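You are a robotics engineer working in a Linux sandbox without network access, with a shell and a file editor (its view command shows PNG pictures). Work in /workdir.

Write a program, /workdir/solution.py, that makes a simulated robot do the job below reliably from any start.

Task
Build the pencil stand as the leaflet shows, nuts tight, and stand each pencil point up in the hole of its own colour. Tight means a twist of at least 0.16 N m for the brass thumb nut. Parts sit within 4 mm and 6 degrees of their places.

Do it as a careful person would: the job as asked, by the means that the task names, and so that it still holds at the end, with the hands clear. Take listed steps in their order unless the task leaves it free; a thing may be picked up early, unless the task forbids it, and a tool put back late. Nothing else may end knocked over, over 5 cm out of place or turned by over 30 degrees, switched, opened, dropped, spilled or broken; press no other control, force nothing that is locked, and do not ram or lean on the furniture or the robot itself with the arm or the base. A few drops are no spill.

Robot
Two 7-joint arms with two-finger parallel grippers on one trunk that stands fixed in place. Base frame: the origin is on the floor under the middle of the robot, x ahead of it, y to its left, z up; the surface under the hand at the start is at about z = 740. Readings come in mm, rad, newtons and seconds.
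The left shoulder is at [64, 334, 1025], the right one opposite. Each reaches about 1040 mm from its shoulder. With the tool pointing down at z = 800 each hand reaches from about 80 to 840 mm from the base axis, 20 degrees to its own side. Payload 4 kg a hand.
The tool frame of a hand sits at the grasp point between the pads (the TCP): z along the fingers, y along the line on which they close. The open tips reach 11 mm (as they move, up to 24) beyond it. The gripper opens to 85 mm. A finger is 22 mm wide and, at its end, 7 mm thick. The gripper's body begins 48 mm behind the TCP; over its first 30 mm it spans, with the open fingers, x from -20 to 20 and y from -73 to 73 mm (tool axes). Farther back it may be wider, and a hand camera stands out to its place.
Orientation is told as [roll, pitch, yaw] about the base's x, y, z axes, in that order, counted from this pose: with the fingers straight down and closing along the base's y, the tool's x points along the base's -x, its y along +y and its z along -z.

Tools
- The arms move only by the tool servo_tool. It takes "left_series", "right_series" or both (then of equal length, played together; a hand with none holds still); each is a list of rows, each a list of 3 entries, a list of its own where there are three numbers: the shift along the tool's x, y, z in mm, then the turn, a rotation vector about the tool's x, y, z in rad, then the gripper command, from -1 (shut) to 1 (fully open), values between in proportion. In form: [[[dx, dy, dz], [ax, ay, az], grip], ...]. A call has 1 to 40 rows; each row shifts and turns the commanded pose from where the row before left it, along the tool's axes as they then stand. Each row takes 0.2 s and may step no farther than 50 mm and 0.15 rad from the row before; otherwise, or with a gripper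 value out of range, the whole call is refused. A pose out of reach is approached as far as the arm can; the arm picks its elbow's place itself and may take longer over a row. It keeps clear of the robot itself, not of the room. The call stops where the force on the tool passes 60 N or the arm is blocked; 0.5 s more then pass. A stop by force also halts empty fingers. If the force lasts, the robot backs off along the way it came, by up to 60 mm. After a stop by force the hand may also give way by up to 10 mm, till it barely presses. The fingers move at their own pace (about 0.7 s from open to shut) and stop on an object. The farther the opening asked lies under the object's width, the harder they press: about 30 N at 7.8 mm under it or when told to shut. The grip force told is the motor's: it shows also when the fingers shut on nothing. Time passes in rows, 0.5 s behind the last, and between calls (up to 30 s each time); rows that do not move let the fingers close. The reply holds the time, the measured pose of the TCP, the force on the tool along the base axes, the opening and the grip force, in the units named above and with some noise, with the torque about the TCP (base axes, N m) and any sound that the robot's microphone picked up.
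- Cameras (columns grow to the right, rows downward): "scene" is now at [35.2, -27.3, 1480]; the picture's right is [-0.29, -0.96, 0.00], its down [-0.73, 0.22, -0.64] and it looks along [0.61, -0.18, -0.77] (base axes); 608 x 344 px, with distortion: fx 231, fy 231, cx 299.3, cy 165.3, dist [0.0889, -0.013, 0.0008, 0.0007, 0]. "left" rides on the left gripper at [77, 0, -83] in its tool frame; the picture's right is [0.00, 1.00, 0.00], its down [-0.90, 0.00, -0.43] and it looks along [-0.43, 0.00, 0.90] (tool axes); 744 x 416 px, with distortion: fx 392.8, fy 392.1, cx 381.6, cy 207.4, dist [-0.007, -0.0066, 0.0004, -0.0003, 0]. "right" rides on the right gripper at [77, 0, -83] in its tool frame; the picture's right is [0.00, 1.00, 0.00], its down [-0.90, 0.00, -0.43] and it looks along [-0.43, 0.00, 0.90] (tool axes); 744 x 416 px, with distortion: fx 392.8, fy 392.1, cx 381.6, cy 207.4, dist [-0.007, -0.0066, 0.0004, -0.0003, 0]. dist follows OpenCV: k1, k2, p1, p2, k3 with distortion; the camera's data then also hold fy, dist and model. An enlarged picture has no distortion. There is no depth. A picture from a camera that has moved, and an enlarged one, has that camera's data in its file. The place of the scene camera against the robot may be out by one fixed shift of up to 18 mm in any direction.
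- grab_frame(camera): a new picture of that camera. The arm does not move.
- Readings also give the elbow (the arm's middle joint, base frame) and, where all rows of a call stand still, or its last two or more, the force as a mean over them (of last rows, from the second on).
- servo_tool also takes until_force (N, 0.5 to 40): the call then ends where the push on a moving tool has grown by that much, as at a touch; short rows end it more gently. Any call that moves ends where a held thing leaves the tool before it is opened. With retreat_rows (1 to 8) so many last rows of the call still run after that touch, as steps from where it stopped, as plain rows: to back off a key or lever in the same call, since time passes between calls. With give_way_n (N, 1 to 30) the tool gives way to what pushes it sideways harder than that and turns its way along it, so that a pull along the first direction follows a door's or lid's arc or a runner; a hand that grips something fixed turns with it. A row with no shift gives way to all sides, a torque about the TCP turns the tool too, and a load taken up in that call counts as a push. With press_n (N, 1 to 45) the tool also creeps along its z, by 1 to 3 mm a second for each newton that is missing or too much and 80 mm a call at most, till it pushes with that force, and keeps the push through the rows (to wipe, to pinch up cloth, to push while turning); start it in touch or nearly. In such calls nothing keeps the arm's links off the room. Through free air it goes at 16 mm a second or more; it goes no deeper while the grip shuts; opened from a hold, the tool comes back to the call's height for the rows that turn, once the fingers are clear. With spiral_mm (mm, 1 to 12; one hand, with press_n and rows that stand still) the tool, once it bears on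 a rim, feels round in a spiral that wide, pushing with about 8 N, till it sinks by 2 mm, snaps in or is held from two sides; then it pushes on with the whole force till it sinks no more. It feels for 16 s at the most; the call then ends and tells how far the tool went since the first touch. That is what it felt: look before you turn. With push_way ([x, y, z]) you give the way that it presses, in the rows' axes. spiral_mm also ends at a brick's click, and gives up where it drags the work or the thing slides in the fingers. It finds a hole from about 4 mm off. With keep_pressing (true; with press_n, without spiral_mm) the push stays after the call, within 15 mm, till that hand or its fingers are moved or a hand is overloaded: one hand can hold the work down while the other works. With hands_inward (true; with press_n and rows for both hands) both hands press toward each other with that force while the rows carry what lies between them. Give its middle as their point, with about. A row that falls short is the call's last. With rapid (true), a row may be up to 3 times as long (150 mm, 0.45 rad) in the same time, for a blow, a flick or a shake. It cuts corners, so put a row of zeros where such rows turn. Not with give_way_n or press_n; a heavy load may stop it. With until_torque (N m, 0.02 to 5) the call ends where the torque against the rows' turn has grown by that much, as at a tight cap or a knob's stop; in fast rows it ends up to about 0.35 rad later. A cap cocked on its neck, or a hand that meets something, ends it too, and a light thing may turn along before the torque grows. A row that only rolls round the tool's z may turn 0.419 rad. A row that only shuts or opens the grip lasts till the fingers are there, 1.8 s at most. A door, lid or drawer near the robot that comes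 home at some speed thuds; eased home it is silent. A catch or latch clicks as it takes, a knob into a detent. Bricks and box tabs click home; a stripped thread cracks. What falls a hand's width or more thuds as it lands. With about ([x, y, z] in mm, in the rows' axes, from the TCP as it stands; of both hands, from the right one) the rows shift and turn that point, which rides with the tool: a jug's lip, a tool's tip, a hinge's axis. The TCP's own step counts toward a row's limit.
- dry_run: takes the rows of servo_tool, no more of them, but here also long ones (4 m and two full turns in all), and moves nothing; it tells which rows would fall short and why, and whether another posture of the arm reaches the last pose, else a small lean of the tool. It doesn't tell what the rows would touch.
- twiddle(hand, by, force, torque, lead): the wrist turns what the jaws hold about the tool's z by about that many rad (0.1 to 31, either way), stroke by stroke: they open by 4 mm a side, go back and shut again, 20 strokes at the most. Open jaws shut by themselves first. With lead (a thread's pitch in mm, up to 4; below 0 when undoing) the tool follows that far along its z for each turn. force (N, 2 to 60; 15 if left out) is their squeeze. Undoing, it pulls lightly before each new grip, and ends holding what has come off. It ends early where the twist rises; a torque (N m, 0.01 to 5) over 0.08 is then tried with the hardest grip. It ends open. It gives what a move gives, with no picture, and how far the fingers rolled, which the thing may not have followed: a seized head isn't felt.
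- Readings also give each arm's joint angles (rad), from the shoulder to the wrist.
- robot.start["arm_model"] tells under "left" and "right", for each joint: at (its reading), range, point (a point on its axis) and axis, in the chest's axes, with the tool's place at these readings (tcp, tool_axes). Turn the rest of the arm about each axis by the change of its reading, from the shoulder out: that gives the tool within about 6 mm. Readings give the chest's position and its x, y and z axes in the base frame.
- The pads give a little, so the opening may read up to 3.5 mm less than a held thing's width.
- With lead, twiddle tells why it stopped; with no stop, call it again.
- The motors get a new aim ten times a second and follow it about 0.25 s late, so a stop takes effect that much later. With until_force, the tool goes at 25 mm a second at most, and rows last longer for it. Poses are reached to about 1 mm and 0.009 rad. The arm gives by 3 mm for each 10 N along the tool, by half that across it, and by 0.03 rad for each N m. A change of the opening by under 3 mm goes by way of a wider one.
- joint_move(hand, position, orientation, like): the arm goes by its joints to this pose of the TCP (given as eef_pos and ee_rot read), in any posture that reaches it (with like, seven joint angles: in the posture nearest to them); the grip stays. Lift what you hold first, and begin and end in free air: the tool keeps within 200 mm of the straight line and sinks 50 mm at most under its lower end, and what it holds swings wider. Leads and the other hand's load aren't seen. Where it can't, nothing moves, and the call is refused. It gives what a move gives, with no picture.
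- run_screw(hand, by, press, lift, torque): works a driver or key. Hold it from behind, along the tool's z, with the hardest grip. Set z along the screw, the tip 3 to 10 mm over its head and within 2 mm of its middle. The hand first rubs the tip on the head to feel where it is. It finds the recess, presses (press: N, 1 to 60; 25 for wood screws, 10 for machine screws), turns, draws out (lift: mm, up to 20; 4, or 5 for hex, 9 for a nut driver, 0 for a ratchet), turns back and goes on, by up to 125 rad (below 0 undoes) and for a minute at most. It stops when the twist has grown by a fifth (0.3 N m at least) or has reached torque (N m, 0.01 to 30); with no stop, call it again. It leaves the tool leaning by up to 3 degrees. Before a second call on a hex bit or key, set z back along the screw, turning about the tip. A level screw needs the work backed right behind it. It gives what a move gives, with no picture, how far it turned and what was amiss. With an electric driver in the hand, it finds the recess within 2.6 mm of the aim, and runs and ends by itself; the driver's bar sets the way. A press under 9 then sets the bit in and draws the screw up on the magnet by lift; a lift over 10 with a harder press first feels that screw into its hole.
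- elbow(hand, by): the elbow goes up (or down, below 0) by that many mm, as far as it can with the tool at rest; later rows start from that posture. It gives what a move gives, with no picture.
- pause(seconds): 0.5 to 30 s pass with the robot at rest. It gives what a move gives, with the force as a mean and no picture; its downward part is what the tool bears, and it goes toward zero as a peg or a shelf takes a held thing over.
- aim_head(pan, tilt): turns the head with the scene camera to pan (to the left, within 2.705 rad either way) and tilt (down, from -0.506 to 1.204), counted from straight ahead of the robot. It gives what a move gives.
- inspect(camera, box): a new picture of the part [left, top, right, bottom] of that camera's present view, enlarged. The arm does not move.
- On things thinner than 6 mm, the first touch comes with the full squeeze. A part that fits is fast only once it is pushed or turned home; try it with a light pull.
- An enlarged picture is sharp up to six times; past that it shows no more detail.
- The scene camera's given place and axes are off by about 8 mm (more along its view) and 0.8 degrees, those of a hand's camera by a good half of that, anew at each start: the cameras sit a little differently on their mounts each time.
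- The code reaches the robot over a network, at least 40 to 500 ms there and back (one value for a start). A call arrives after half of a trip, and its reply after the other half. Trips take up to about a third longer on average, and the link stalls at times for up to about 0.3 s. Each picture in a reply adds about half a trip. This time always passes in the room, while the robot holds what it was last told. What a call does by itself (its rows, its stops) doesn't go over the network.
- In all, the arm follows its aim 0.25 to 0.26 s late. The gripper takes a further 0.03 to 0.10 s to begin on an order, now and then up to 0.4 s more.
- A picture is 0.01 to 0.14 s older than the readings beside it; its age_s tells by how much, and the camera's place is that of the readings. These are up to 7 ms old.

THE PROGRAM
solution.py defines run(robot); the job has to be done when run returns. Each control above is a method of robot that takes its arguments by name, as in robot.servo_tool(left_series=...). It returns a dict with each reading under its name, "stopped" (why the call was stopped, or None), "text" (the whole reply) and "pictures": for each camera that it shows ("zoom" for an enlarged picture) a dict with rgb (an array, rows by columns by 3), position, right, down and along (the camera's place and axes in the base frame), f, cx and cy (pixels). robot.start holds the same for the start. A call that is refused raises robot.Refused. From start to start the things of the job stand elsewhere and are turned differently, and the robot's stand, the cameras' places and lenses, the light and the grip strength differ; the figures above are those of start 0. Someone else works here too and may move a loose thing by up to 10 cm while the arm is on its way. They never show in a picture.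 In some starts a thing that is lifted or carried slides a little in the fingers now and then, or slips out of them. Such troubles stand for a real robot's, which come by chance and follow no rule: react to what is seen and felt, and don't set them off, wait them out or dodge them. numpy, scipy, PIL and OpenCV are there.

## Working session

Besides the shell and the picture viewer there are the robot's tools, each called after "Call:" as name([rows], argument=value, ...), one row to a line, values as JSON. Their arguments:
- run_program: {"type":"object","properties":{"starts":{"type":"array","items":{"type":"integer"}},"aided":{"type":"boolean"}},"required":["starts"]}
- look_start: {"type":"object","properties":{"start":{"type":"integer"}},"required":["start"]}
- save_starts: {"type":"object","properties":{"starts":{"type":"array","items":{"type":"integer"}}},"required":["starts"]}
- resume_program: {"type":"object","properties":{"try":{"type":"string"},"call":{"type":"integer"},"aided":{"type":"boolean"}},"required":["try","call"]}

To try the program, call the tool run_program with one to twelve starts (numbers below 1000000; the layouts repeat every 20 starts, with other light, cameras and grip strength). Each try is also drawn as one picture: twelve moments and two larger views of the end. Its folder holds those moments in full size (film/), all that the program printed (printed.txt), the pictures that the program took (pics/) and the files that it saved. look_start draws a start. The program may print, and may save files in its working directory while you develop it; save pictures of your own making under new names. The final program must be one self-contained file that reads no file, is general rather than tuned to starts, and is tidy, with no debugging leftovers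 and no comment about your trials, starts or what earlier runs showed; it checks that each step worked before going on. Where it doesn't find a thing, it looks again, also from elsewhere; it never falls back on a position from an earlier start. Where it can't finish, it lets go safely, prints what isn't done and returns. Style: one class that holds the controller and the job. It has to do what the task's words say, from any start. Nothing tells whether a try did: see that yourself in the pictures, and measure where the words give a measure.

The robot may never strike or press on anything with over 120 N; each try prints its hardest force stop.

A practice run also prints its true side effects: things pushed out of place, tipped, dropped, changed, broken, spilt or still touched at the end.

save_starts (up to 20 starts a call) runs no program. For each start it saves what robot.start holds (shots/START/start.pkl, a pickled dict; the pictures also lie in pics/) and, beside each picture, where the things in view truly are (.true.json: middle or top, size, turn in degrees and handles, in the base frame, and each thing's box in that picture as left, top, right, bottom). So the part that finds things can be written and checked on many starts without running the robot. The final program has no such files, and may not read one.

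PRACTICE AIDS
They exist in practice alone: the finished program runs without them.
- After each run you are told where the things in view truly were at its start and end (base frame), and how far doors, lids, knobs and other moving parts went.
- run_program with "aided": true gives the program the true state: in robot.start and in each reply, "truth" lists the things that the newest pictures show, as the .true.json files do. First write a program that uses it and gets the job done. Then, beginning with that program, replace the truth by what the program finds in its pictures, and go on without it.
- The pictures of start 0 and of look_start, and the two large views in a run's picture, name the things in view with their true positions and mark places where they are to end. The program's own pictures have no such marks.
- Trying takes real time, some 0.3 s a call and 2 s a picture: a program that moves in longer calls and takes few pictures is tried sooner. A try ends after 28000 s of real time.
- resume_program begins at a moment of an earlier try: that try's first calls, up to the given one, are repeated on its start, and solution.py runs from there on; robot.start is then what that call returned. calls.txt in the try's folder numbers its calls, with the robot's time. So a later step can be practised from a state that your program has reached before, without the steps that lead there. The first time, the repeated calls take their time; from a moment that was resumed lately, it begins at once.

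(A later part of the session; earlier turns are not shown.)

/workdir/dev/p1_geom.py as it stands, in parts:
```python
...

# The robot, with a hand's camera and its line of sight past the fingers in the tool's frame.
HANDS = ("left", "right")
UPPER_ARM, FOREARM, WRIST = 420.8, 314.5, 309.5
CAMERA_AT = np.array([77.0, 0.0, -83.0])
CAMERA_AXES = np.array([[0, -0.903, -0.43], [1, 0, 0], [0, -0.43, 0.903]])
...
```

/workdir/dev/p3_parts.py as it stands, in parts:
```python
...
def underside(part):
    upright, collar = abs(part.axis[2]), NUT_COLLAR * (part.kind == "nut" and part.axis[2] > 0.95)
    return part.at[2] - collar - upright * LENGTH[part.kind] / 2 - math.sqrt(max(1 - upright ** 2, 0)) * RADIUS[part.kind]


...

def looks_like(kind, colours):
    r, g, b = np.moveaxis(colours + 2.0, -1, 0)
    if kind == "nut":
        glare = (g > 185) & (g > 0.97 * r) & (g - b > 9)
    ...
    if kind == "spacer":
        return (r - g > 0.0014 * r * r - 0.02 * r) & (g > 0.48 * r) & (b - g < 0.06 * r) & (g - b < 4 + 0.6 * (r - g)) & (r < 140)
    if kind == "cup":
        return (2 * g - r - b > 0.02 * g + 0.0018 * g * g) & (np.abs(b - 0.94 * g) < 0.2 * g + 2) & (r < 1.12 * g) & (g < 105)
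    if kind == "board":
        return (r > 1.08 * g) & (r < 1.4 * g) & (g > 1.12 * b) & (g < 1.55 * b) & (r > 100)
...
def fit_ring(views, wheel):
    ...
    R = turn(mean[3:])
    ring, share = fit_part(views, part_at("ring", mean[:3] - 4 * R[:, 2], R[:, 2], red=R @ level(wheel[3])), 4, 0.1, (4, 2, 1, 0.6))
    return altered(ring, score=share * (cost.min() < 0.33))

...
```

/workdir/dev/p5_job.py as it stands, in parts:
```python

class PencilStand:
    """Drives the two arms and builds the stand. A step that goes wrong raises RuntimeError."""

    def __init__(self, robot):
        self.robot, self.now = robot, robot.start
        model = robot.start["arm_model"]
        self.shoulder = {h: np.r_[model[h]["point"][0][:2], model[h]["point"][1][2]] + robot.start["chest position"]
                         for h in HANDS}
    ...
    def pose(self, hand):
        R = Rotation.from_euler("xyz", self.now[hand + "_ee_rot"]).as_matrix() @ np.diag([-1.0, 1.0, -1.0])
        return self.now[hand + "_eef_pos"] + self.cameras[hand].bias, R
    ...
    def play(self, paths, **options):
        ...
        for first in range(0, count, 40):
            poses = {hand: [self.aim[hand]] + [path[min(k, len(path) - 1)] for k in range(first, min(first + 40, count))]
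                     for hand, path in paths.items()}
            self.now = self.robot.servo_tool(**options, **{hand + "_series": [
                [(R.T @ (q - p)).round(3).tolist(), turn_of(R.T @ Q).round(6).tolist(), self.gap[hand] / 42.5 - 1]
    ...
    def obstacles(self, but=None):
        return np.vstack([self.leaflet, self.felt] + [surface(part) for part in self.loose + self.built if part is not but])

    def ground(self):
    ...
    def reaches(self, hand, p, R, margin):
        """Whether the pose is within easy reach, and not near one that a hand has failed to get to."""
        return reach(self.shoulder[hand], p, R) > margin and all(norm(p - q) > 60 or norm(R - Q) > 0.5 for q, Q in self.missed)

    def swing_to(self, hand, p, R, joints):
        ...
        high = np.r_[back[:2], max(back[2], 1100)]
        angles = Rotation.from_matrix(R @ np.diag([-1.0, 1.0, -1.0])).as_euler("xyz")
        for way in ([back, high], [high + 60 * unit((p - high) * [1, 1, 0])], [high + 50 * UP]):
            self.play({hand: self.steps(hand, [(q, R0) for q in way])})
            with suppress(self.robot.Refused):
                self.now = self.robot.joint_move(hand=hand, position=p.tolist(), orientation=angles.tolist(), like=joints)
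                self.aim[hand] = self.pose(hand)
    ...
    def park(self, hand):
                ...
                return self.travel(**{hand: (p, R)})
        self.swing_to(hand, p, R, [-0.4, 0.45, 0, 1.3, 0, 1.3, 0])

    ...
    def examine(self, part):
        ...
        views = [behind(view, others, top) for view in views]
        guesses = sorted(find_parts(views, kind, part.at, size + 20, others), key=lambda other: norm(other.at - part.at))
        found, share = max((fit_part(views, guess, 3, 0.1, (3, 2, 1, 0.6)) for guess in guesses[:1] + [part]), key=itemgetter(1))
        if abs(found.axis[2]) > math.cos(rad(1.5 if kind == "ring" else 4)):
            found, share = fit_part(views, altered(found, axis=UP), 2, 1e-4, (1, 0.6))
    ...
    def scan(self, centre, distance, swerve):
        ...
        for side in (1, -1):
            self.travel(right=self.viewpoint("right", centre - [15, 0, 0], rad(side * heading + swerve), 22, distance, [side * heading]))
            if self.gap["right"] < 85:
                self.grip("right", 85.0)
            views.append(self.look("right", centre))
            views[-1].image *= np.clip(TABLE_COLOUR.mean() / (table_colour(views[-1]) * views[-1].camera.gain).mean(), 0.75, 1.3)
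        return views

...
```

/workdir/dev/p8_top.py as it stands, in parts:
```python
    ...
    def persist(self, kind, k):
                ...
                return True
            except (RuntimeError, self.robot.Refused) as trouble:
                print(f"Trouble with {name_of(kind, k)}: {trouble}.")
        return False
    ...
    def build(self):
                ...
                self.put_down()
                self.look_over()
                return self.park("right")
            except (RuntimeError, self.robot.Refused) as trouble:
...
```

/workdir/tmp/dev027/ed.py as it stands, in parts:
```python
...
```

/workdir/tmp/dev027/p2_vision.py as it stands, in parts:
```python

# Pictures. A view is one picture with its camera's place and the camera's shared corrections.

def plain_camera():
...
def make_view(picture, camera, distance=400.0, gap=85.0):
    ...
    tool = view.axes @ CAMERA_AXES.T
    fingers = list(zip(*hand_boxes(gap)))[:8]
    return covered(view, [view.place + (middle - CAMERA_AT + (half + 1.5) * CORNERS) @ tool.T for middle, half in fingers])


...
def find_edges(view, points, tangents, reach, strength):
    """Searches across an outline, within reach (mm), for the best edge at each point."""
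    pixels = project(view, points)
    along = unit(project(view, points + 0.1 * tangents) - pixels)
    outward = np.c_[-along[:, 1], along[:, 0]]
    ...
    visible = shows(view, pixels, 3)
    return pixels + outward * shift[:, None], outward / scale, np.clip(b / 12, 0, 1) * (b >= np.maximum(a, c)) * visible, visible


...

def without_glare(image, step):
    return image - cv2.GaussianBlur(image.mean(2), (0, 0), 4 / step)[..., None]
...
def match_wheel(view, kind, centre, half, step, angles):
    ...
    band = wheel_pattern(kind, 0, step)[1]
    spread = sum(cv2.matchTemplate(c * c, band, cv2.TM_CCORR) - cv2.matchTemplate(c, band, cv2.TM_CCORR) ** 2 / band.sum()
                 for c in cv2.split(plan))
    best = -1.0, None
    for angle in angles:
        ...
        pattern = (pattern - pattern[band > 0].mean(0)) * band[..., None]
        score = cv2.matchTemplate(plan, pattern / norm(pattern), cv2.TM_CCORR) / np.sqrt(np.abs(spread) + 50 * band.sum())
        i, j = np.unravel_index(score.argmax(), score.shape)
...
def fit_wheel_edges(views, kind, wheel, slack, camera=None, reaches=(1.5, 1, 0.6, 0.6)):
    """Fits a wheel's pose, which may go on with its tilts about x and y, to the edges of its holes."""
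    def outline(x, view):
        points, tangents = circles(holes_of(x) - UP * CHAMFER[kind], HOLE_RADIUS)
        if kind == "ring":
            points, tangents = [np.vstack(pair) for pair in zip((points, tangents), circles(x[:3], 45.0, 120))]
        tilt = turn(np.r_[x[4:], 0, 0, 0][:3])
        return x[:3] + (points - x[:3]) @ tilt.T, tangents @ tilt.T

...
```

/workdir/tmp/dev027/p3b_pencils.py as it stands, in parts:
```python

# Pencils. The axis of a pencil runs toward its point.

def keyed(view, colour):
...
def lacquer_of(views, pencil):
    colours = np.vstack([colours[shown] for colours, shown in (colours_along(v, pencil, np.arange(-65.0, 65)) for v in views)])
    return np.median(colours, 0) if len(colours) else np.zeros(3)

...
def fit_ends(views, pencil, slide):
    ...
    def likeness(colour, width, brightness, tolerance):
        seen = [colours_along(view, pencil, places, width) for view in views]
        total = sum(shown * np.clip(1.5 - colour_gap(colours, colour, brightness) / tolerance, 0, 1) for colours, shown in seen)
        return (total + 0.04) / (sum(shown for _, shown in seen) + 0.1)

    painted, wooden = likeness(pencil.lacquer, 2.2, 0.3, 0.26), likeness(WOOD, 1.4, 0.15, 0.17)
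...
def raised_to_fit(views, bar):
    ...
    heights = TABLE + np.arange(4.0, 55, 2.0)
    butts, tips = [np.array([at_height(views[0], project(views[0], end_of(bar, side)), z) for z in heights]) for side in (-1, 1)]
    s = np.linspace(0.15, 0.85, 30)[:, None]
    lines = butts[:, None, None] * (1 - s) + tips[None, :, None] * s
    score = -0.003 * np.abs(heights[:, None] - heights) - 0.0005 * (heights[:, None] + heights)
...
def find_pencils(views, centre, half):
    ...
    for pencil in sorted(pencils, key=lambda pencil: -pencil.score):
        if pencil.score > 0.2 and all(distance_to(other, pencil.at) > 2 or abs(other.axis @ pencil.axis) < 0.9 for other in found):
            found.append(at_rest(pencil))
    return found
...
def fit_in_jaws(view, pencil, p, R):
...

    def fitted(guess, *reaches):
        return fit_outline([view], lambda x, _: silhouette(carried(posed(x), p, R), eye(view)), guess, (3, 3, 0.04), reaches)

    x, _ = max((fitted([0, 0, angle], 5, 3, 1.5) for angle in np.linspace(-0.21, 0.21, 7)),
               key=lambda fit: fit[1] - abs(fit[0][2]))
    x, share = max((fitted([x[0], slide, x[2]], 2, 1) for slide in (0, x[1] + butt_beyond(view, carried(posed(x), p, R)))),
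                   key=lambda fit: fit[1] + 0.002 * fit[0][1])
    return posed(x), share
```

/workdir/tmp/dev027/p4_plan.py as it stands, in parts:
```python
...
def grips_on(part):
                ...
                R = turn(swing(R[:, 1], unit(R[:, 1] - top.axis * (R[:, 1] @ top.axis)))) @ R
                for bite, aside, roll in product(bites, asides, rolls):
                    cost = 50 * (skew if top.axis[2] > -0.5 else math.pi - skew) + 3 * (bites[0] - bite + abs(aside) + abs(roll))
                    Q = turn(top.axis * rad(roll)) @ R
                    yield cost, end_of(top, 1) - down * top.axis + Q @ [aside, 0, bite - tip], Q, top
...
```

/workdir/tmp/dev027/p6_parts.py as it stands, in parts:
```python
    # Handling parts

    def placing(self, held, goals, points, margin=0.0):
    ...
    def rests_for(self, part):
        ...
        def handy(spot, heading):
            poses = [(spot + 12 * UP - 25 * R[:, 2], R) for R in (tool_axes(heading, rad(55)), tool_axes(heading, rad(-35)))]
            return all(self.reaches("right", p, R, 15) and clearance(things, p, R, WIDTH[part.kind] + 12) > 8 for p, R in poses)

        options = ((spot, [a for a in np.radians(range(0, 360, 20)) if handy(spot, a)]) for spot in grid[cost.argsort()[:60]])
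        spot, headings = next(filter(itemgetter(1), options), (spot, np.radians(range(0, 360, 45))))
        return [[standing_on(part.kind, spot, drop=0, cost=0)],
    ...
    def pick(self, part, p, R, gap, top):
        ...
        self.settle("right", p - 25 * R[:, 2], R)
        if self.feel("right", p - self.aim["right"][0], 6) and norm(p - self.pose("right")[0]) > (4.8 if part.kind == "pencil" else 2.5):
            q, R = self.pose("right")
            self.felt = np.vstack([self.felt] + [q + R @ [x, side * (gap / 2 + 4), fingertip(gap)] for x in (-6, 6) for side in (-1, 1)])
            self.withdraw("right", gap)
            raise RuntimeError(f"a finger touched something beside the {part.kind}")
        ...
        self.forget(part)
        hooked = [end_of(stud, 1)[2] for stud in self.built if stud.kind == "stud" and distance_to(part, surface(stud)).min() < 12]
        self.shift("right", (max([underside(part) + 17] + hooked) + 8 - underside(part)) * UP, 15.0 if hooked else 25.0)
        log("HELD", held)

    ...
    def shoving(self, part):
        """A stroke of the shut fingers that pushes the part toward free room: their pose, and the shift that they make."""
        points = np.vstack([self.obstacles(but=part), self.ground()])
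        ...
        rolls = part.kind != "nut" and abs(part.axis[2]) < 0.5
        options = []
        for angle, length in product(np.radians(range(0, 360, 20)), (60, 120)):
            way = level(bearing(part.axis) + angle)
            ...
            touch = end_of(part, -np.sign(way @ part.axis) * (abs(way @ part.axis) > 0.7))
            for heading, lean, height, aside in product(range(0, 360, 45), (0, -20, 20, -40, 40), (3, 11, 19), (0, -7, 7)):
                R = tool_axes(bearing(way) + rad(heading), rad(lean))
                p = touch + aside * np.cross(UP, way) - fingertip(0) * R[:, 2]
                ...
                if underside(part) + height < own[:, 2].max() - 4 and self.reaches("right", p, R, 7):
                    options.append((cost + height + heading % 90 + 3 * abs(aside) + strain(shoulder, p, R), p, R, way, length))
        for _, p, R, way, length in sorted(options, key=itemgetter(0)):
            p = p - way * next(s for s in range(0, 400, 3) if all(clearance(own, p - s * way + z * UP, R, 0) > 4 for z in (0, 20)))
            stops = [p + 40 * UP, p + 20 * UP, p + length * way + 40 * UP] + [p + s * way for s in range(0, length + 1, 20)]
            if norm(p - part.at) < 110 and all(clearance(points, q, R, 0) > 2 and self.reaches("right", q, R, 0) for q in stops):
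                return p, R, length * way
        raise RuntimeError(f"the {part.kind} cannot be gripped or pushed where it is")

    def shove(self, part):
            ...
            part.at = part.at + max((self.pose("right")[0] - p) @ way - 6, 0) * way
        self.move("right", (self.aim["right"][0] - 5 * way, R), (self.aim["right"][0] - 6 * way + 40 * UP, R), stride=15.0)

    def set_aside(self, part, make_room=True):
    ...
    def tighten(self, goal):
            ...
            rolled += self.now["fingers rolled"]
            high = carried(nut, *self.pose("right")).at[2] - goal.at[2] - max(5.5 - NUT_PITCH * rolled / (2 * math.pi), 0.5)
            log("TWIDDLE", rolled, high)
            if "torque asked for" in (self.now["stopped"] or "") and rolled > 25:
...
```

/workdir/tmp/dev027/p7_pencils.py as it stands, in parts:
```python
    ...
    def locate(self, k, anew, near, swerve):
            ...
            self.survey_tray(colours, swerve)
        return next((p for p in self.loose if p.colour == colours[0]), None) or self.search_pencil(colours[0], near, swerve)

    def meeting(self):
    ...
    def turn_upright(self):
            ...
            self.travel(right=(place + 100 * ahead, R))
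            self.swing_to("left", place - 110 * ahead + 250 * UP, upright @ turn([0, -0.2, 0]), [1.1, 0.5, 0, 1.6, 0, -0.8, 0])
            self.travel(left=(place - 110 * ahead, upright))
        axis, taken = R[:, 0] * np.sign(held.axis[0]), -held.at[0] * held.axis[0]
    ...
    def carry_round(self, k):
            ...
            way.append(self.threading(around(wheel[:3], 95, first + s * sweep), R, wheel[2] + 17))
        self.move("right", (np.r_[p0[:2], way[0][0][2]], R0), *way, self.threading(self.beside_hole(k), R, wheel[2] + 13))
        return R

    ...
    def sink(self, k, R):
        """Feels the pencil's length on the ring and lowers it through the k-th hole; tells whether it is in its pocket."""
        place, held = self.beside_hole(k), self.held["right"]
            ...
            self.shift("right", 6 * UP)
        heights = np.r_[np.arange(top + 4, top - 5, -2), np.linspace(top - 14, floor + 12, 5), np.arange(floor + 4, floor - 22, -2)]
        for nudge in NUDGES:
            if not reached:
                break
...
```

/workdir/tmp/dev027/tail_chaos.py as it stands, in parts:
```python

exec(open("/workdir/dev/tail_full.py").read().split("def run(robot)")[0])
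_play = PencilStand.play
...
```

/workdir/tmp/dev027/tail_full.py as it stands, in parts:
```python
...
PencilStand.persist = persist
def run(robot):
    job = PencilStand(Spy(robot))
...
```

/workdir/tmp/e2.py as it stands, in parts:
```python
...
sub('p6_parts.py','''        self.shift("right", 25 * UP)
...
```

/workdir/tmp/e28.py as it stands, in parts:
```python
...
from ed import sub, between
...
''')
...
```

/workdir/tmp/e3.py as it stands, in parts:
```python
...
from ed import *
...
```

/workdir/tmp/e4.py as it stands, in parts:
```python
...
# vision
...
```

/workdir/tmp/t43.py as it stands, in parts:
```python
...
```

```bash
cd /workdir; cat > tmp/e29.py <<'EOF'
import sys; sys.path.insert(0, 'dev')
from ed import sub, between
f = 'p2_vision.py'
sub(f, '''    fingers = list(zip(*hand_boxes(gap)))[:8]
    return covered(view, [view.place + (middle - CAMERA_AT + (half + 1.5) * CORNERS) @ tool.T for middle, half in fingers])
''', '''    fingers = [middle - CAMERA_AT + (half + 1.5) * CORNERS for middle, half in zip(*hand_boxes(gap))][:8]
    return covered(view, [view.place + corners @ tool.T for corners in fingers])
''')
sub(f, '''    """Searches across an outline, within reach (mm), for the best edge at each point."""''',
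'''    """Searches across an outline, within reach (mm), for the best edge at each point.

    Returns the edges' pixels, their normals (mm a pixel), their weights, and which of the points show."""''')
sub(f, '''    return pixels + outward * shift[:, None], outward / scale, np.clip(b / 12, 0, 1) * (b >= np.maximum(a, c)) * visible, visible
''', '''    weight = np.clip(b / 12, 0, 1) * (b >= np.maximum(a, c)) * visible
    return pixels + outward * shift[:, None], outward / scale, weight, visible
''')
sub(f, '''    spread = sum(cv2.matchTemplate(c * c, band, cv2.TM_CCORR) - cv2.matchTemplate(c, band, cv2.TM_CCORR) ** 2 / band.sum()
                 for c in cv2.split(plan))
''', '''    spread = sum(correlate(c * c, band) - correlate(c, band) ** 2 / band.sum() for c in cv2.split(plan))
''')
sub(f, 'score = cv2.matchTemplate(plan, pattern / norm(pattern), cv2.TM_CCORR) / np.sqrt', 'score = correlate(plan, pattern / norm(pattern)) / np.sqrt')
sub(f, '''def without_glare(image, step):''', '''def correlate(image, pattern):
    return cv2.matchTemplate(image, pattern, cv2.TM_CCORR)


def without_glare(image, step):''')
sub(f, '''
# Pictures.''' if False else '# Pictures.', '\n# Pictures.')
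f = 'p3_parts.py'
sub(f, '''    return part.at[2] - collar - upright * LENGTH[part.kind] / 2 - math.sqrt(max(1 - upright ** 2, 0)) * RADIUS[part.kind]
''', '''    lying = math.sqrt(max(1 - upright ** 2, 0))
    return part.at[2] - collar - upright * LENGTH[part.kind] / 2 - lying * RADIUS[part.kind]
''')
sub(f, '''        return (r - g > 0.0014 * r * r - 0.02 * r) & (g > 0.48 * r) & (b - g < 0.06 * r) & (g - b < 4 + 0.6 * (r - g)) & (r < 140)
''', '''        brownish = (r - g > 0.0014 * r * r - 0.02 * r) & (g > 0.48 * r) & (r < 140)
        return brownish & (b - g < 0.06 * r) & (g - b < 4 + 0.6 * (r - g))
''')
sub(f, '''        return (2 * g - r - b > 0.02 * g + 0.0018 * g * g) & (np.abs(b - 0.94 * g) < 0.2 * g + 2) & (r < 1.12 * g) & (g < 105)
''', '''        greenish = (2 * g - r - b > 0.02 * g + 0.0018 * g * g) & (r < 1.12 * g) & (g < 105)
        return greenish & (np.abs(b - 0.94 * g) < 0.2 * g + 2)
''')
sub(f, '''def looks_like(kind, colours):
''', '''def looks_like(kind, colours):
    """Which of the colours could belong to a thing of this kind; the red tray is the last of them."""
''')
sub(f, '''    ring, share = fit_part(views, part_at("ring", mean[:3] - 4 * R[:, 2], R[:, 2], red=R @ level(wheel[3])), 4, 0.1, (4, 2, 1, 0.6))
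''', '''    ring = part_at("ring", mean[:3] - 4 * R[:, 2], R[:, 2], red=R @ level(wheel[3]))
    ring, share = fit_part(views, ring, 4, 0.1, (4, 2, 1, 0.6))
''')
f = 'p3b_pencils.py'
sub(f, '# Pencils. The axis', '\n# Pencils. The axis')
sub(f, '''    colours = np.vstack([colours[shown] for colours, shown in (colours_along(v, pencil, np.arange(-65.0, 65)) for v in views)])
''', '''    seen = [colours_along(view, pencil, np.arange(-65.0, 65)) for view in views]
    colours = np.vstack([colours[shown] for colours, shown in seen])
''')
sub(f, '''        total = sum(shown * np.clip(1.5 - colour_gap(colours, colour, brightness) / tolerance, 0, 1) for colours, shown in seen)
''', '''        total = sum(shown * np.clip(1.5 - colour_gap(colours, colour, brightness) / tolerance, 0, 1)
                    for colours, shown in seen)
''')
sub(f, '''    butts, tips = [np.array([at_height(views[0], project(views[0], end_of(bar, side)), z) for z in heights]) for side in (-1, 1)]
''', '''    butts, tips = [np.array([at_height(views[0], project(views[0], end_of(bar, side)), z) for z in heights])
                   for side in (-1, 1)]
''')
sub(f, '''        if pencil.score > 0.2 and all(distance_to(other, pencil.at) > 2 or abs(other.axis @ pencil.axis) < 0.9 for other in found):
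''', '''        new = all(distance_to(other, pencil.at) > 2 or abs(other.axis @ pencil.axis) < 0.9 for other in found)
        if new and pencil.score > 0.2:
''')
sub(f, '''    def fitted(guess, *reaches):
        return fit_outline([view], lambda x, _: silhouette(carried(posed(x), p, R), eye(view)), guess, (3, 3, 0.04), reaches)
''', '''    def outline(x, view):
        return silhouette(carried(posed(x), p, R), eye(view))

    def fitted(guess, *reaches):
        return fit_outline([view], outline, guess, (3, 3, 0.04), reaches)
''')
sub(f, '''    x, share = max((fitted([x[0], slide, x[2]], 2, 1) for slide in (0, x[1] + butt_beyond(view, carried(posed(x), p, R)))),
                   key=lambda fit: fit[1] + 0.002 * fit[0][1])
''', '''    slides = 0, x[1] + butt_beyond(view, carried(posed(x), p, R))
    x, share = max((fitted([x[0], slide, x[2]], 2, 1) for slide in slides), key=lambda fit: fit[1] + 0.002 * fit[0][1])
''')
f = 'p4_plan.py'
sub(f, '''                for bite, aside, roll in product(bites, asides, rolls):
                    cost = 50 * (skew if top.axis[2] > -0.5 else math.pi - skew) + 3 * (bites[0] - bite + abs(aside) + abs(roll))
''', '''                slant = skew if top.axis[2] > -0.5 else math.pi - skew
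                for bite, aside, roll in product(bites, asides, rolls):
                    cost = 50 * slant + 3 * (bites[0] - bite + abs(aside) + abs(roll))
''')
f = 'p5_job.py'
sub(f, 'class PencilStand:', '\nclass PencilStand:')
sub(f, '''            poses = {hand: [self.aim[hand]] + [path[min(k, len(path) - 1)] for k in range(first, min(first + 40, count))]
                     for hand, path in paths.items()}
''', '''            poses = {hand: [self.aim[hand]] + (path + path[-1:] * (count - len(path)))[first:first + 40]
                     for hand, path in paths.items()}
''')
sub(f, '''        return np.vstack([self.leaflet, self.felt] + [surface(part) for part in self.loose + self.built if part is not but])
''', '''        parts = [surface(part) for part in self.loose + self.built if part is not but]
        return np.vstack([self.leaflet, self.felt] + parts)
''')
sub(f, '''        return reach(self.shoulder[hand], p, R) > margin and all(norm(p - q) > 60 or norm(R - Q) > 0.5 for q, Q in self.missed)
''', '''        return (reach(self.shoulder[hand], p, R) > margin
                and all(norm(p - q) > 60 or norm(R - Q) > 0.5 for q, Q in self.missed))
''')
sub(f, '''        angles = Rotation.from_matrix(R @ np.diag([-1.0, 1.0, -1.0])).as_euler("xyz")
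''', '''        angles = Rotation.from_matrix(R @ FINGERS_DOWN).as_euler("xyz").tolist()
''')
sub(f, 'orientation=angles.tolist(), like=joints', 'orientation=angles, like=joints')
sub(f, '.as_matrix() @ np.diag([-1.0, 1.0, -1.0])', '.as_matrix() @ FINGERS_DOWN')
sub('p1_geom.py', '''CAMERA_AT = ''', '''FINGERS_DOWN = np.diag([-1.0, 1.0, -1.0])
CAMERA_AT = ''')
sub(f, '''        guesses = sorted(find_parts(views, kind, part.at, size + 20, others), key=lambda other: norm(other.at - part.at))
        found, share = max((fit_part(views, guess, 3, 0.1, (3, 2, 1, 0.6)) for guess in guesses[:1] + [part]), key=itemgetter(1))
''', '''        guesses = find_parts(views, kind, part.at, size + 20, others)
        nearest = sorted(guesses, key=lambda other: norm(other.at - part.at))[:1]
        found, share = max((fit_part(views, guess, 3, 0.1, (3, 2, 1, 0.6)) for guess in nearest + [part]),
                           key=itemgetter(1))
''')
sub(f, '''            self.travel(right=self.viewpoint("right", centre - [15, 0, 0], rad(side * heading + swerve), 22, distance, [side * heading]))
''', '''            spin = side * heading
            self.travel(right=self.viewpoint("right", centre - [15, 0, 0], rad(spin + swerve), 22, distance, [spin]))
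''')
sub(f, '''            views.append(self.look("right", centre))
            views[-1].image *= np.clip(TABLE_COLOUR.mean() / (table_colour(views[-1]) * views[-1].camera.gain).mean(), 0.75, 1.3)
''', '''            view = self.look("right", centre)
            view.image *= np.clip(TABLE_COLOUR.mean() / (table_colour(view) * view.camera.gain).mean(), 0.75, 1.3)
            views.append(view)
''')
f = 'p6_parts.py'
sub(f, '    # Handling parts', '\n    # Handling parts')
sub(f, '''            poses = [(spot + 12 * UP - 25 * R[:, 2], R) for R in (tool_axes(heading, rad(55)), tool_axes(heading, rad(-35)))]
            return all(self.reaches("right", p, R, 15) and clearance(things, p, R, WIDTH[part.kind] + 12) > 8 for p, R in poses)

        options = ((spot, [a for a in np.radians(range(0, 360, 20)) if handy(spot, a)]) for spot in grid[cost.argsort()[:60]])
''', '''            axes = [tool_axes(heading, rad(lean)) for lean in (55, -35)]
            return all(self.reaches("right", p, R, 15) and clearance(things, p, R, WIDTH[part.kind] + 12) > 8
                       for p, R in [(spot + 12 * UP - 25 * R[:, 2], R) for R in axes])

        options = ((spot, [a for a in np.radians(range(0, 360, 20)) if handy(spot, a)])
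                   for spot in grid[cost.argsort()[:60]])
''')
sub(f, '''        if self.feel("right", p - self.aim["right"][0], 6) and norm(p - self.pose("right")[0]) > (4.8 if part.kind == "pencil" else 2.5):
            q, R = self.pose("right")
            self.felt = np.vstack([self.felt] + [q + R @ [x, side * (gap / 2 + 4), fingertip(gap)] for x in (-6, 6) for side in (-1, 1)])
''', '''        touched, (q, R) = self.feel("right", p - self.aim["right"][0], 6), self.pose("right")
        if touched and norm(p - q) > (4.8 if part.kind == "pencil" else 2.5):
            tips = [q + R @ [x, side * (gap / 2 + 4), fingertip(gap)] for x in (-6, 6) for side in (-1, 1)]
            self.felt = np.vstack([self.felt] + tips)
''')
sub(f, '''        hooked = [end_of(stud, 1)[2] for stud in self.built if stud.kind == "stud" and distance_to(part, surface(stud)).min() < 12]
        self.shift("right", (max([underside(part) + 17] + hooked) + 8 - underside(part)) * UP, 15.0 if hooked else 25.0)
''', '''        hooks = [end_of(stud, 1)[2] - underside(part) for stud in self.built
                 if stud.kind == "stud" and distance_to(part, surface(stud)).min() < 12]
        self.shift("right", (max([17] + hooks) + 8) * UP, 15.0 if hooks else 25.0)
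''')
sub(f, '''        """A stroke of the shut fingers that pushes the part toward free room: their pose, and the shift that they make."""''',
'''        """A stroke of the shut fingers that pushes the part toward free room: their pose and their shift."""''')
sub(f, '''            for heading, lean, height, aside in product(range(0, 360, 45), (0, -20, 20, -40, 40), (3, 11, 19), (0, -7, 7)):
''', '''            for heading, lean, height, aside in product(range(0, 360, 45), leans, (3, 11, 19), (0, -7, 7)):
''')
sub(f, '''        options = []
        for angle, length in''', '''        options, leans = [], (0, -20, 20, -40, 40)
        for angle, length in''')
sub(f, '''                    options.append((cost + height + heading % 90 + 3 * abs(aside) + strain(shoulder, p, R), p, R, way, length))
''', '''                    awkward = height + heading % 90 + 3 * abs(aside) + strain(shoulder, p, R)
                    options.append((cost + awkward, p, R, way, length))
''')
sub(f, '''            p = p - way * next(s for s in range(0, 400, 3) if all(clearance(own, p - s * way + z * UP, R, 0) > 4 for z in (0, 20)))
            stops = [p + 40 * UP, p + 20 * UP, p + length * way + 40 * UP] + [p + s * way for s in range(0, length + 1, 20)]
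            if norm(p - part.at) < 110 and all(clearance(points, q, R, 0) > 2 and self.reaches("right", q, R, 0) for q in stops):
                return p, R, length * way
''', '''            while any(clearance(own, p + z * UP, R, 0) <= 4 for z in (0, 20)):
                p = p - 3 * way
            stops = [p + 40 * UP, p + 20 * UP, p + length * way + 40 * UP]
            stops += [p + s * way for s in range(0, length + 1, 20)]
            if norm(p - part.at) < 110 and all(clearance(points, q, R, 0) > 2 and self.reaches("right", q, R, 0)
                                               for q in stops):
                return p, R, length * way
''')
sub(f, '''        self.move("right", (self.aim["right"][0] - 5 * way, R), (self.aim["right"][0] - 6 * way + 40 * UP, R), stride=15.0)
''', '''        p = self.aim["right"][0]
        self.move("right", (p - 5 * way, R), (p - 6 * way + 40 * UP, R), stride=15.0)
''')
sub(f, '''            high = carried(nut, *self.pose("right")).at[2] - goal.at[2] - max(5.5 - NUT_PITCH * rolled / (2 * math.pi), 0.5)
''', '''            height = goal.at[2] + max(5.5 - NUT_PITCH * rolled / (2 * math.pi), 0.5)
            high = carried(nut, *self.pose("right")).at[2] - height
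''')
f = 'p7_pencils.py'
sub(f, '''        return next((p for p in self.loose if p.colour == colours[0]), None) or self.search_pencil(colours[0], near, swerve)
''', '''        listed = [pencil for pencil in self.loose if pencil.colour == colours[0]]
        return listed[0] if listed else self.search_pencil(colours[0], near, swerve)
''')
sub(f, '''            self.swing_to("left", place - 110 * ahead + 250 * UP, upright @ turn([0, -0.2, 0]), [1.1, 0.5, 0, 1.6, 0, -0.8, 0])
''', '''            self.swing_to("left", place - 110 * ahead + 250 * UP, upright @ turn([0, -0.2, 0]), WRIST_UP)
''')
sub('p5_job.py', 'self.swing_to(hand, p, R, [-0.4, 0.45, 0, 1.3, 0, 1.3, 0])', 'self.swing_to(hand, p, R, WRIST_DOWN)')
sub('p1_geom.py', '''FINGERS_DOWN = ''', '''WRIST_DOWN, WRIST_UP = [-0.4, 0.45, 0, 1.3, 0, 1.3, 0], [1.1, 0.5, 0, 1.6, 0, -0.8, 0]
FINGERS_DOWN = ''')
sub('p1_geom.py', "# The robot, with a hand's camera and its line of sight past the fingers in the tool's frame.", "# The robot: its links, two postures of an arm, and in the tool's frame a hand's camera and its line of sight.")
sub(f, '''        self.move("right", (np.r_[p0[:2], way[0][0][2]], R0), *way, self.threading(self.beside_hole(k), R, wheel[2] + 13))
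''', '''        way.append(self.threading(self.beside_hole(k), R, wheel[2] + 13))
        self.move("right", (np.r_[p0[:2], way[0][0][2]], R0), *way)
''')
sub(f, '''"""Feels the pencil's length on the ring and lowers it through the k-th hole; tells whether it is in its pocket."""''',
'''"""Feels the pencil's length on the ring and lowers it through the k-th hole; tells whether it is home."""''')
sub(f, '''        heights = np.r_[np.arange(top + 4, top - 5, -2), np.linspace(top - 14, floor + 12, 5), np.arange(floor + 4, floor - 22, -2)]
''', '''        heights = np.r_[np.arange(top + 4, top - 5, -2), np.linspace(top - 14, floor + 12, 5),
                        np.arange(floor + 4, floor - 22, -2)]
''')
f = 'p8_top.py'
sub(f, 'except (RuntimeError, self.robot.Refused) as trouble:\n                print(f"Trouble with', 'except self.troubles as trouble:\n                print(f"Trouble with')
sub(f, 'except (RuntimeError, self.robot.Refused) as trouble:\n                print(f"Trouble at', 'except self.troubles as trouble:\n                print(f"Trouble at')
sub(f, '''                self.look_over()
''', '''                if self.count("pencil"):
                    self.look_over()
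''')
sub('p5_job.py', '''        self.robot, self.now = robot, robot.start
''', '''        self.robot, self.now = robot, robot.start
        self.troubles = RuntimeError, ValueError, LookupError, cv2.error, robot.Refused
''')
EOF
python3 tmp/e29.py
cat > dev/build.sh <<'EOF'
#!/bin/bash
# build.sh [tail]  -> solution.py (with a tail: dev harness included; without: the final file, log lines stripped)
cd /workdir
P=$(ls dev/p[1-9]*_*.py | LC_ALL=C sort)
if [ -z "$1" ]; then cat $P dev/final_tail.py | grep -vE '^\s*log\(' > solution.py; else cat $P dev/harness.py dev/tail_$1.py > solution.py; fi
python3 -m py_compile solution.py
EOF
dev/build.sh; wc solution.py; awk 'length>120' solution.py; grep -n "log(" solution.py | grep -v "np.log\|math.log"; sed -n 1,70p solution.py; cat tmp/job.py
```

```text
 1886 12611 96760 solution.py
"""Builds the pencil stand as its leaflet shows, and stands each pencil point up in the hole of its colour.

Both hand cameras are calibrated on the base. Each part is found by its colour, measured by its outline in close
pictures, gripped, and lowered until it is felt to be home. After any trouble the step begins anew with fresh pictures.
Lengths are in mm, and places are in the robot's base frame unless the tool's is named.
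"""
import math
from contextlib import suppress
from itertools import product
from operator import itemgetter
from types import SimpleNamespace as Item

import cv2
import numpy as np
from scipy import ndimage
from scipy.optimize import least_squares, linear_sum_assignment
from scipy.spatial import cKDTree
from scipy.spatial.transform import Rotation

rad = math.radians
UP = np.array([0.0, 0.0, 1.0])
CORNERS = np.array(list(product((-1, 1), repeat=3)))
NO_POINTS = np.zeros((0, 3))

# The robot: its links, two postures of an arm, and in the tool's frame a hand's camera and its line of sight.
HANDS = ("left", "right")
UPPER_ARM, FOREARM, WRIST = 420.8, 314.5, 309.5
WRIST_DOWN, WRIST_UP = [-0.4, 0.45, 0, 1.3, 0, 1.3, 0], [1.1, 0.5, 0, 1.6, 0, -0.8, 0]
FINGERS_DOWN = np.diag([-1.0, 1.0, -1.0])
CAMERA_AT = np.array([77.0, 0.0, -83.0])
CAMERA_AXES = np.array([[0, -0.903, -0.43], [1, 0, 0], [0, -0.43, 0.903]])
SIGHTLINE = np.array([-0.334, 0.0, 0.943])

# The room: the table's height, how far the wrists may go to either side, and the middle of the area that is searched.
TABLE, SIDE_ROOM = 740.0, 770.0
WORK_MIDDLE = np.array([600.0, -130.0, TABLE])

# The kit. WIDTH is what the fingers span when they hold a part.
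RADIUS = {"base": 71.5, "stud": 3.0, "spacer": 9.0, "ring": 69.5, "nut": 11.5, "cup": 20.0, "pencil": 3.8}
LENGTH = {"base": 26.0, "stud": 66.0, "spacer": 50.0, "ring": 8.0, "nut": 10.0, "cup": 85.0, "pencil": 175.0}
WIDTH = {"spacer": 18.0, "ring": 51.0, "nut": 23.0, "cup": 40.0, "pencil": 7.6}
CHAMFER = {"base": 2.0, "ring": 1.2}
HOLE_CIRCLE, HOLE_RADIUS, STUD_CIRCLE, POCKET_DEPTH = 56.0, 4.65, 36.0, 10.0
NUT_COLLAR, NUT_PITCH, PENCIL_CONE = 4.0, 1.0, 13.0

# Colours as they show once the table has TABLE_COLOUR: the ring's fields, clockwise, and the pencils.
TABLE_COLOUR, KEY_COLOUR = np.float32([120, 132, 134]), np.float32([130, 240, 190])
PAINTS = {"red": (171, 40, 40), "orange": (196, 108, 30), "yellow": (195, 170, 25), "green": (55, 125, 40),
          "teal": (35, 130, 135), "blue": (45, 70, 160), "purple": (108, 68, 150), "pink": (204, 126, 165),
          "white": (205, 203, 205), "grey": (128, 130, 135), "black": (45, 42, 42), "brown": (110, 70, 45)}
LACQUERS = {"red": (151, 19, 20), "orange": (177, 85, 16), "yellow": (157, 126, 9), "green": (66, 148, 44),
            "teal": (17, 147, 156), "blue": (36, 63, 171), "purple": (99, 40, 141), "pink": (172, 89, 121),
            "white": (156, 149, 147), "grey": (114, 113, 120), "black": (30, 22, 24), "brown": (105, 58, 26)}
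WOOD = (160, 115, 90)

# The job: the leaflet's steps, the nuts' twist (N m), and how a step, a look (degrees) or an aim is tried again.
COUNTS = {"base": 1, "spacer": 3, "ring": 1, "nut": 3, "cup": 1, "pencil": 12}
STEPS = [(kind, k) for kind, count in COUNTS.items() for k in range(count)]
NUT_TORQUE = 0.22
ATTEMPTS = 14
SWERVES = (0, 20, -20)
NUDGES = np.array([[x, y, 0] for x, y in ((0, 0), (0, 0), (-1.8, 0), (1.8, 0), (0, 1.8), (0, -1.8),
                                          (-2, 2), (2, -2), (-2, -2), (2, 2))])


# Geometry


def name_of(kind, k):
    return f"the {list(PAINTS)[k]} pencil" if kind == "pencil" else f"{kind} {k + 1}"
import sys,os,pickle,warnings; sys.path.insert(0,'/workdir/tmp'); sys.path.insert(0,'/workdir/dev'); os.chdir('/workdir/tmp')
warnings.simplefilter('ignore')
exec(open('/workdir/solution.py').read())
os.chdir('/workdir')
from data import *; from mont import mont
def job_of(path):
    job=PencilStand.__new__(PencilStand); vars(job).update(pickle.load(open(path,'rb'))); return job
```

```bash
cd /workdir; cat > dev/tail_chaos2.py <<'EOF'

exec(open("/workdir/dev/tail_full.py").read().split("def run(robot)")[0])
_play = PencilStand.play
CH = {"armed": 0}
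def play(self, paths, **options):
    held = self.held["right"]
    if CH["armed"] and held and list(paths) == ["right"] and len(paths["right"]) >= 5 and not options and CH["rng"].random() < 0.8:
        CH["armed"] -= 1
        path = paths["right"][:38]
        n = int(CH["rng"].integers(0, len(path) - 1))
        rows = [self.aim["right"]] + path[:n + 2]
        gap = WIDTH[held.kind] + 14
        self.now = self.robot.servo_tool(right_series=[[(R.T @ (q - p)).round(3).tolist(), turn_of(R.T @ Q).round(6).tolist(), -1 if i < n else gap / 42.5 - 1] for i, ((p, R), (q, Q)) in enumerate(zip(rows, rows[1:]))])
        self.aim["right"] = self.pose("right")
        log("DROP", self.load("right")); print("drop", held.kind, (self.load("right").at - self.base[:3]).round())
        self.held["right"] = None
        self.grip("right", gap)
        raise RuntimeError(f"test")
    return _play(self, paths, **options)
PencilStand.play = play
def probe(job, way):
    nut = [p for p in job.built if p.kind == "nut"][-1]
    p, R = job.aim["right"]
    job.shift("right", -30 * UP, 15)
    job.grip("right", 0)
    p, R = job.aim["right"]; R0 = job.pose("right")[1]; out = []
    for n in range(24):
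        job.now = job.robot.servo_tool(right_series=[[[0, 0, 0], [0, 0, way * 0.01 * (n > 0)], -1]] + [[[0, 0, 0], [0, 0, 0], -1]] * 2)
        T = [job.now["right_torque"][2]] + [job.robot.pause(seconds=0.5)["right_torque"][2] for _ in range(2)]
        out.append((round(turn_of(R0.T @ job.pose("right")[1])[2], 3), round(float(np.mean(T)), 2)))
        if abs(out[-1][1] - out[0][1]) > 0.26: break
    log("PROBE", way, str(out).replace("np.float64", "")[:290], str(out).replace("np.float64", "")[290:580])
    job.aim["right"] = job.pose("right")
    job.withdraw("right", 34)
def run(robot):
    job = PencilStand(Spy(robot)); rng = CH["rng"] = np.random.default_rng(int(robot.start["pictures"]["scene"]["rgb"].sum()))
    try:
        s = int(rng.integers(3))
        plan = [("base", 0, 0)] + [("spacer", k, int(k == s)) for k in range(3)] + [("ring", 0, 1), ("nut", 0, 2), ("cup", 0, 1)]
        for kind, k, drop in plan:
            CH["armed"] = drop
            if not job.persist(kind, k):
                print("FAILED", kind, k)
                if kind in ("base", "spacer", "ring"): break
                with suppress(RuntimeError): job.put_down()
            elif kind == "nut" and rng.random() < 0.5:
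                probe(job, 1 if rng.random() < 0.5 else -1)
        CH["armed"] = 0
        job.put_down(); job.look_from("right", job.base[:3] + 50 * UP, 130, (65, 35, 340), (-65, 35, 340)); job.park("right")
    except Exception:
        print(traceback.format_exc()); log(traceback.format_exc())
    dump(job); print(len(job.built), job.now["time"], job.robot.n)
EOF
dev/build.sh chaos2
```

```text
(no output)
```

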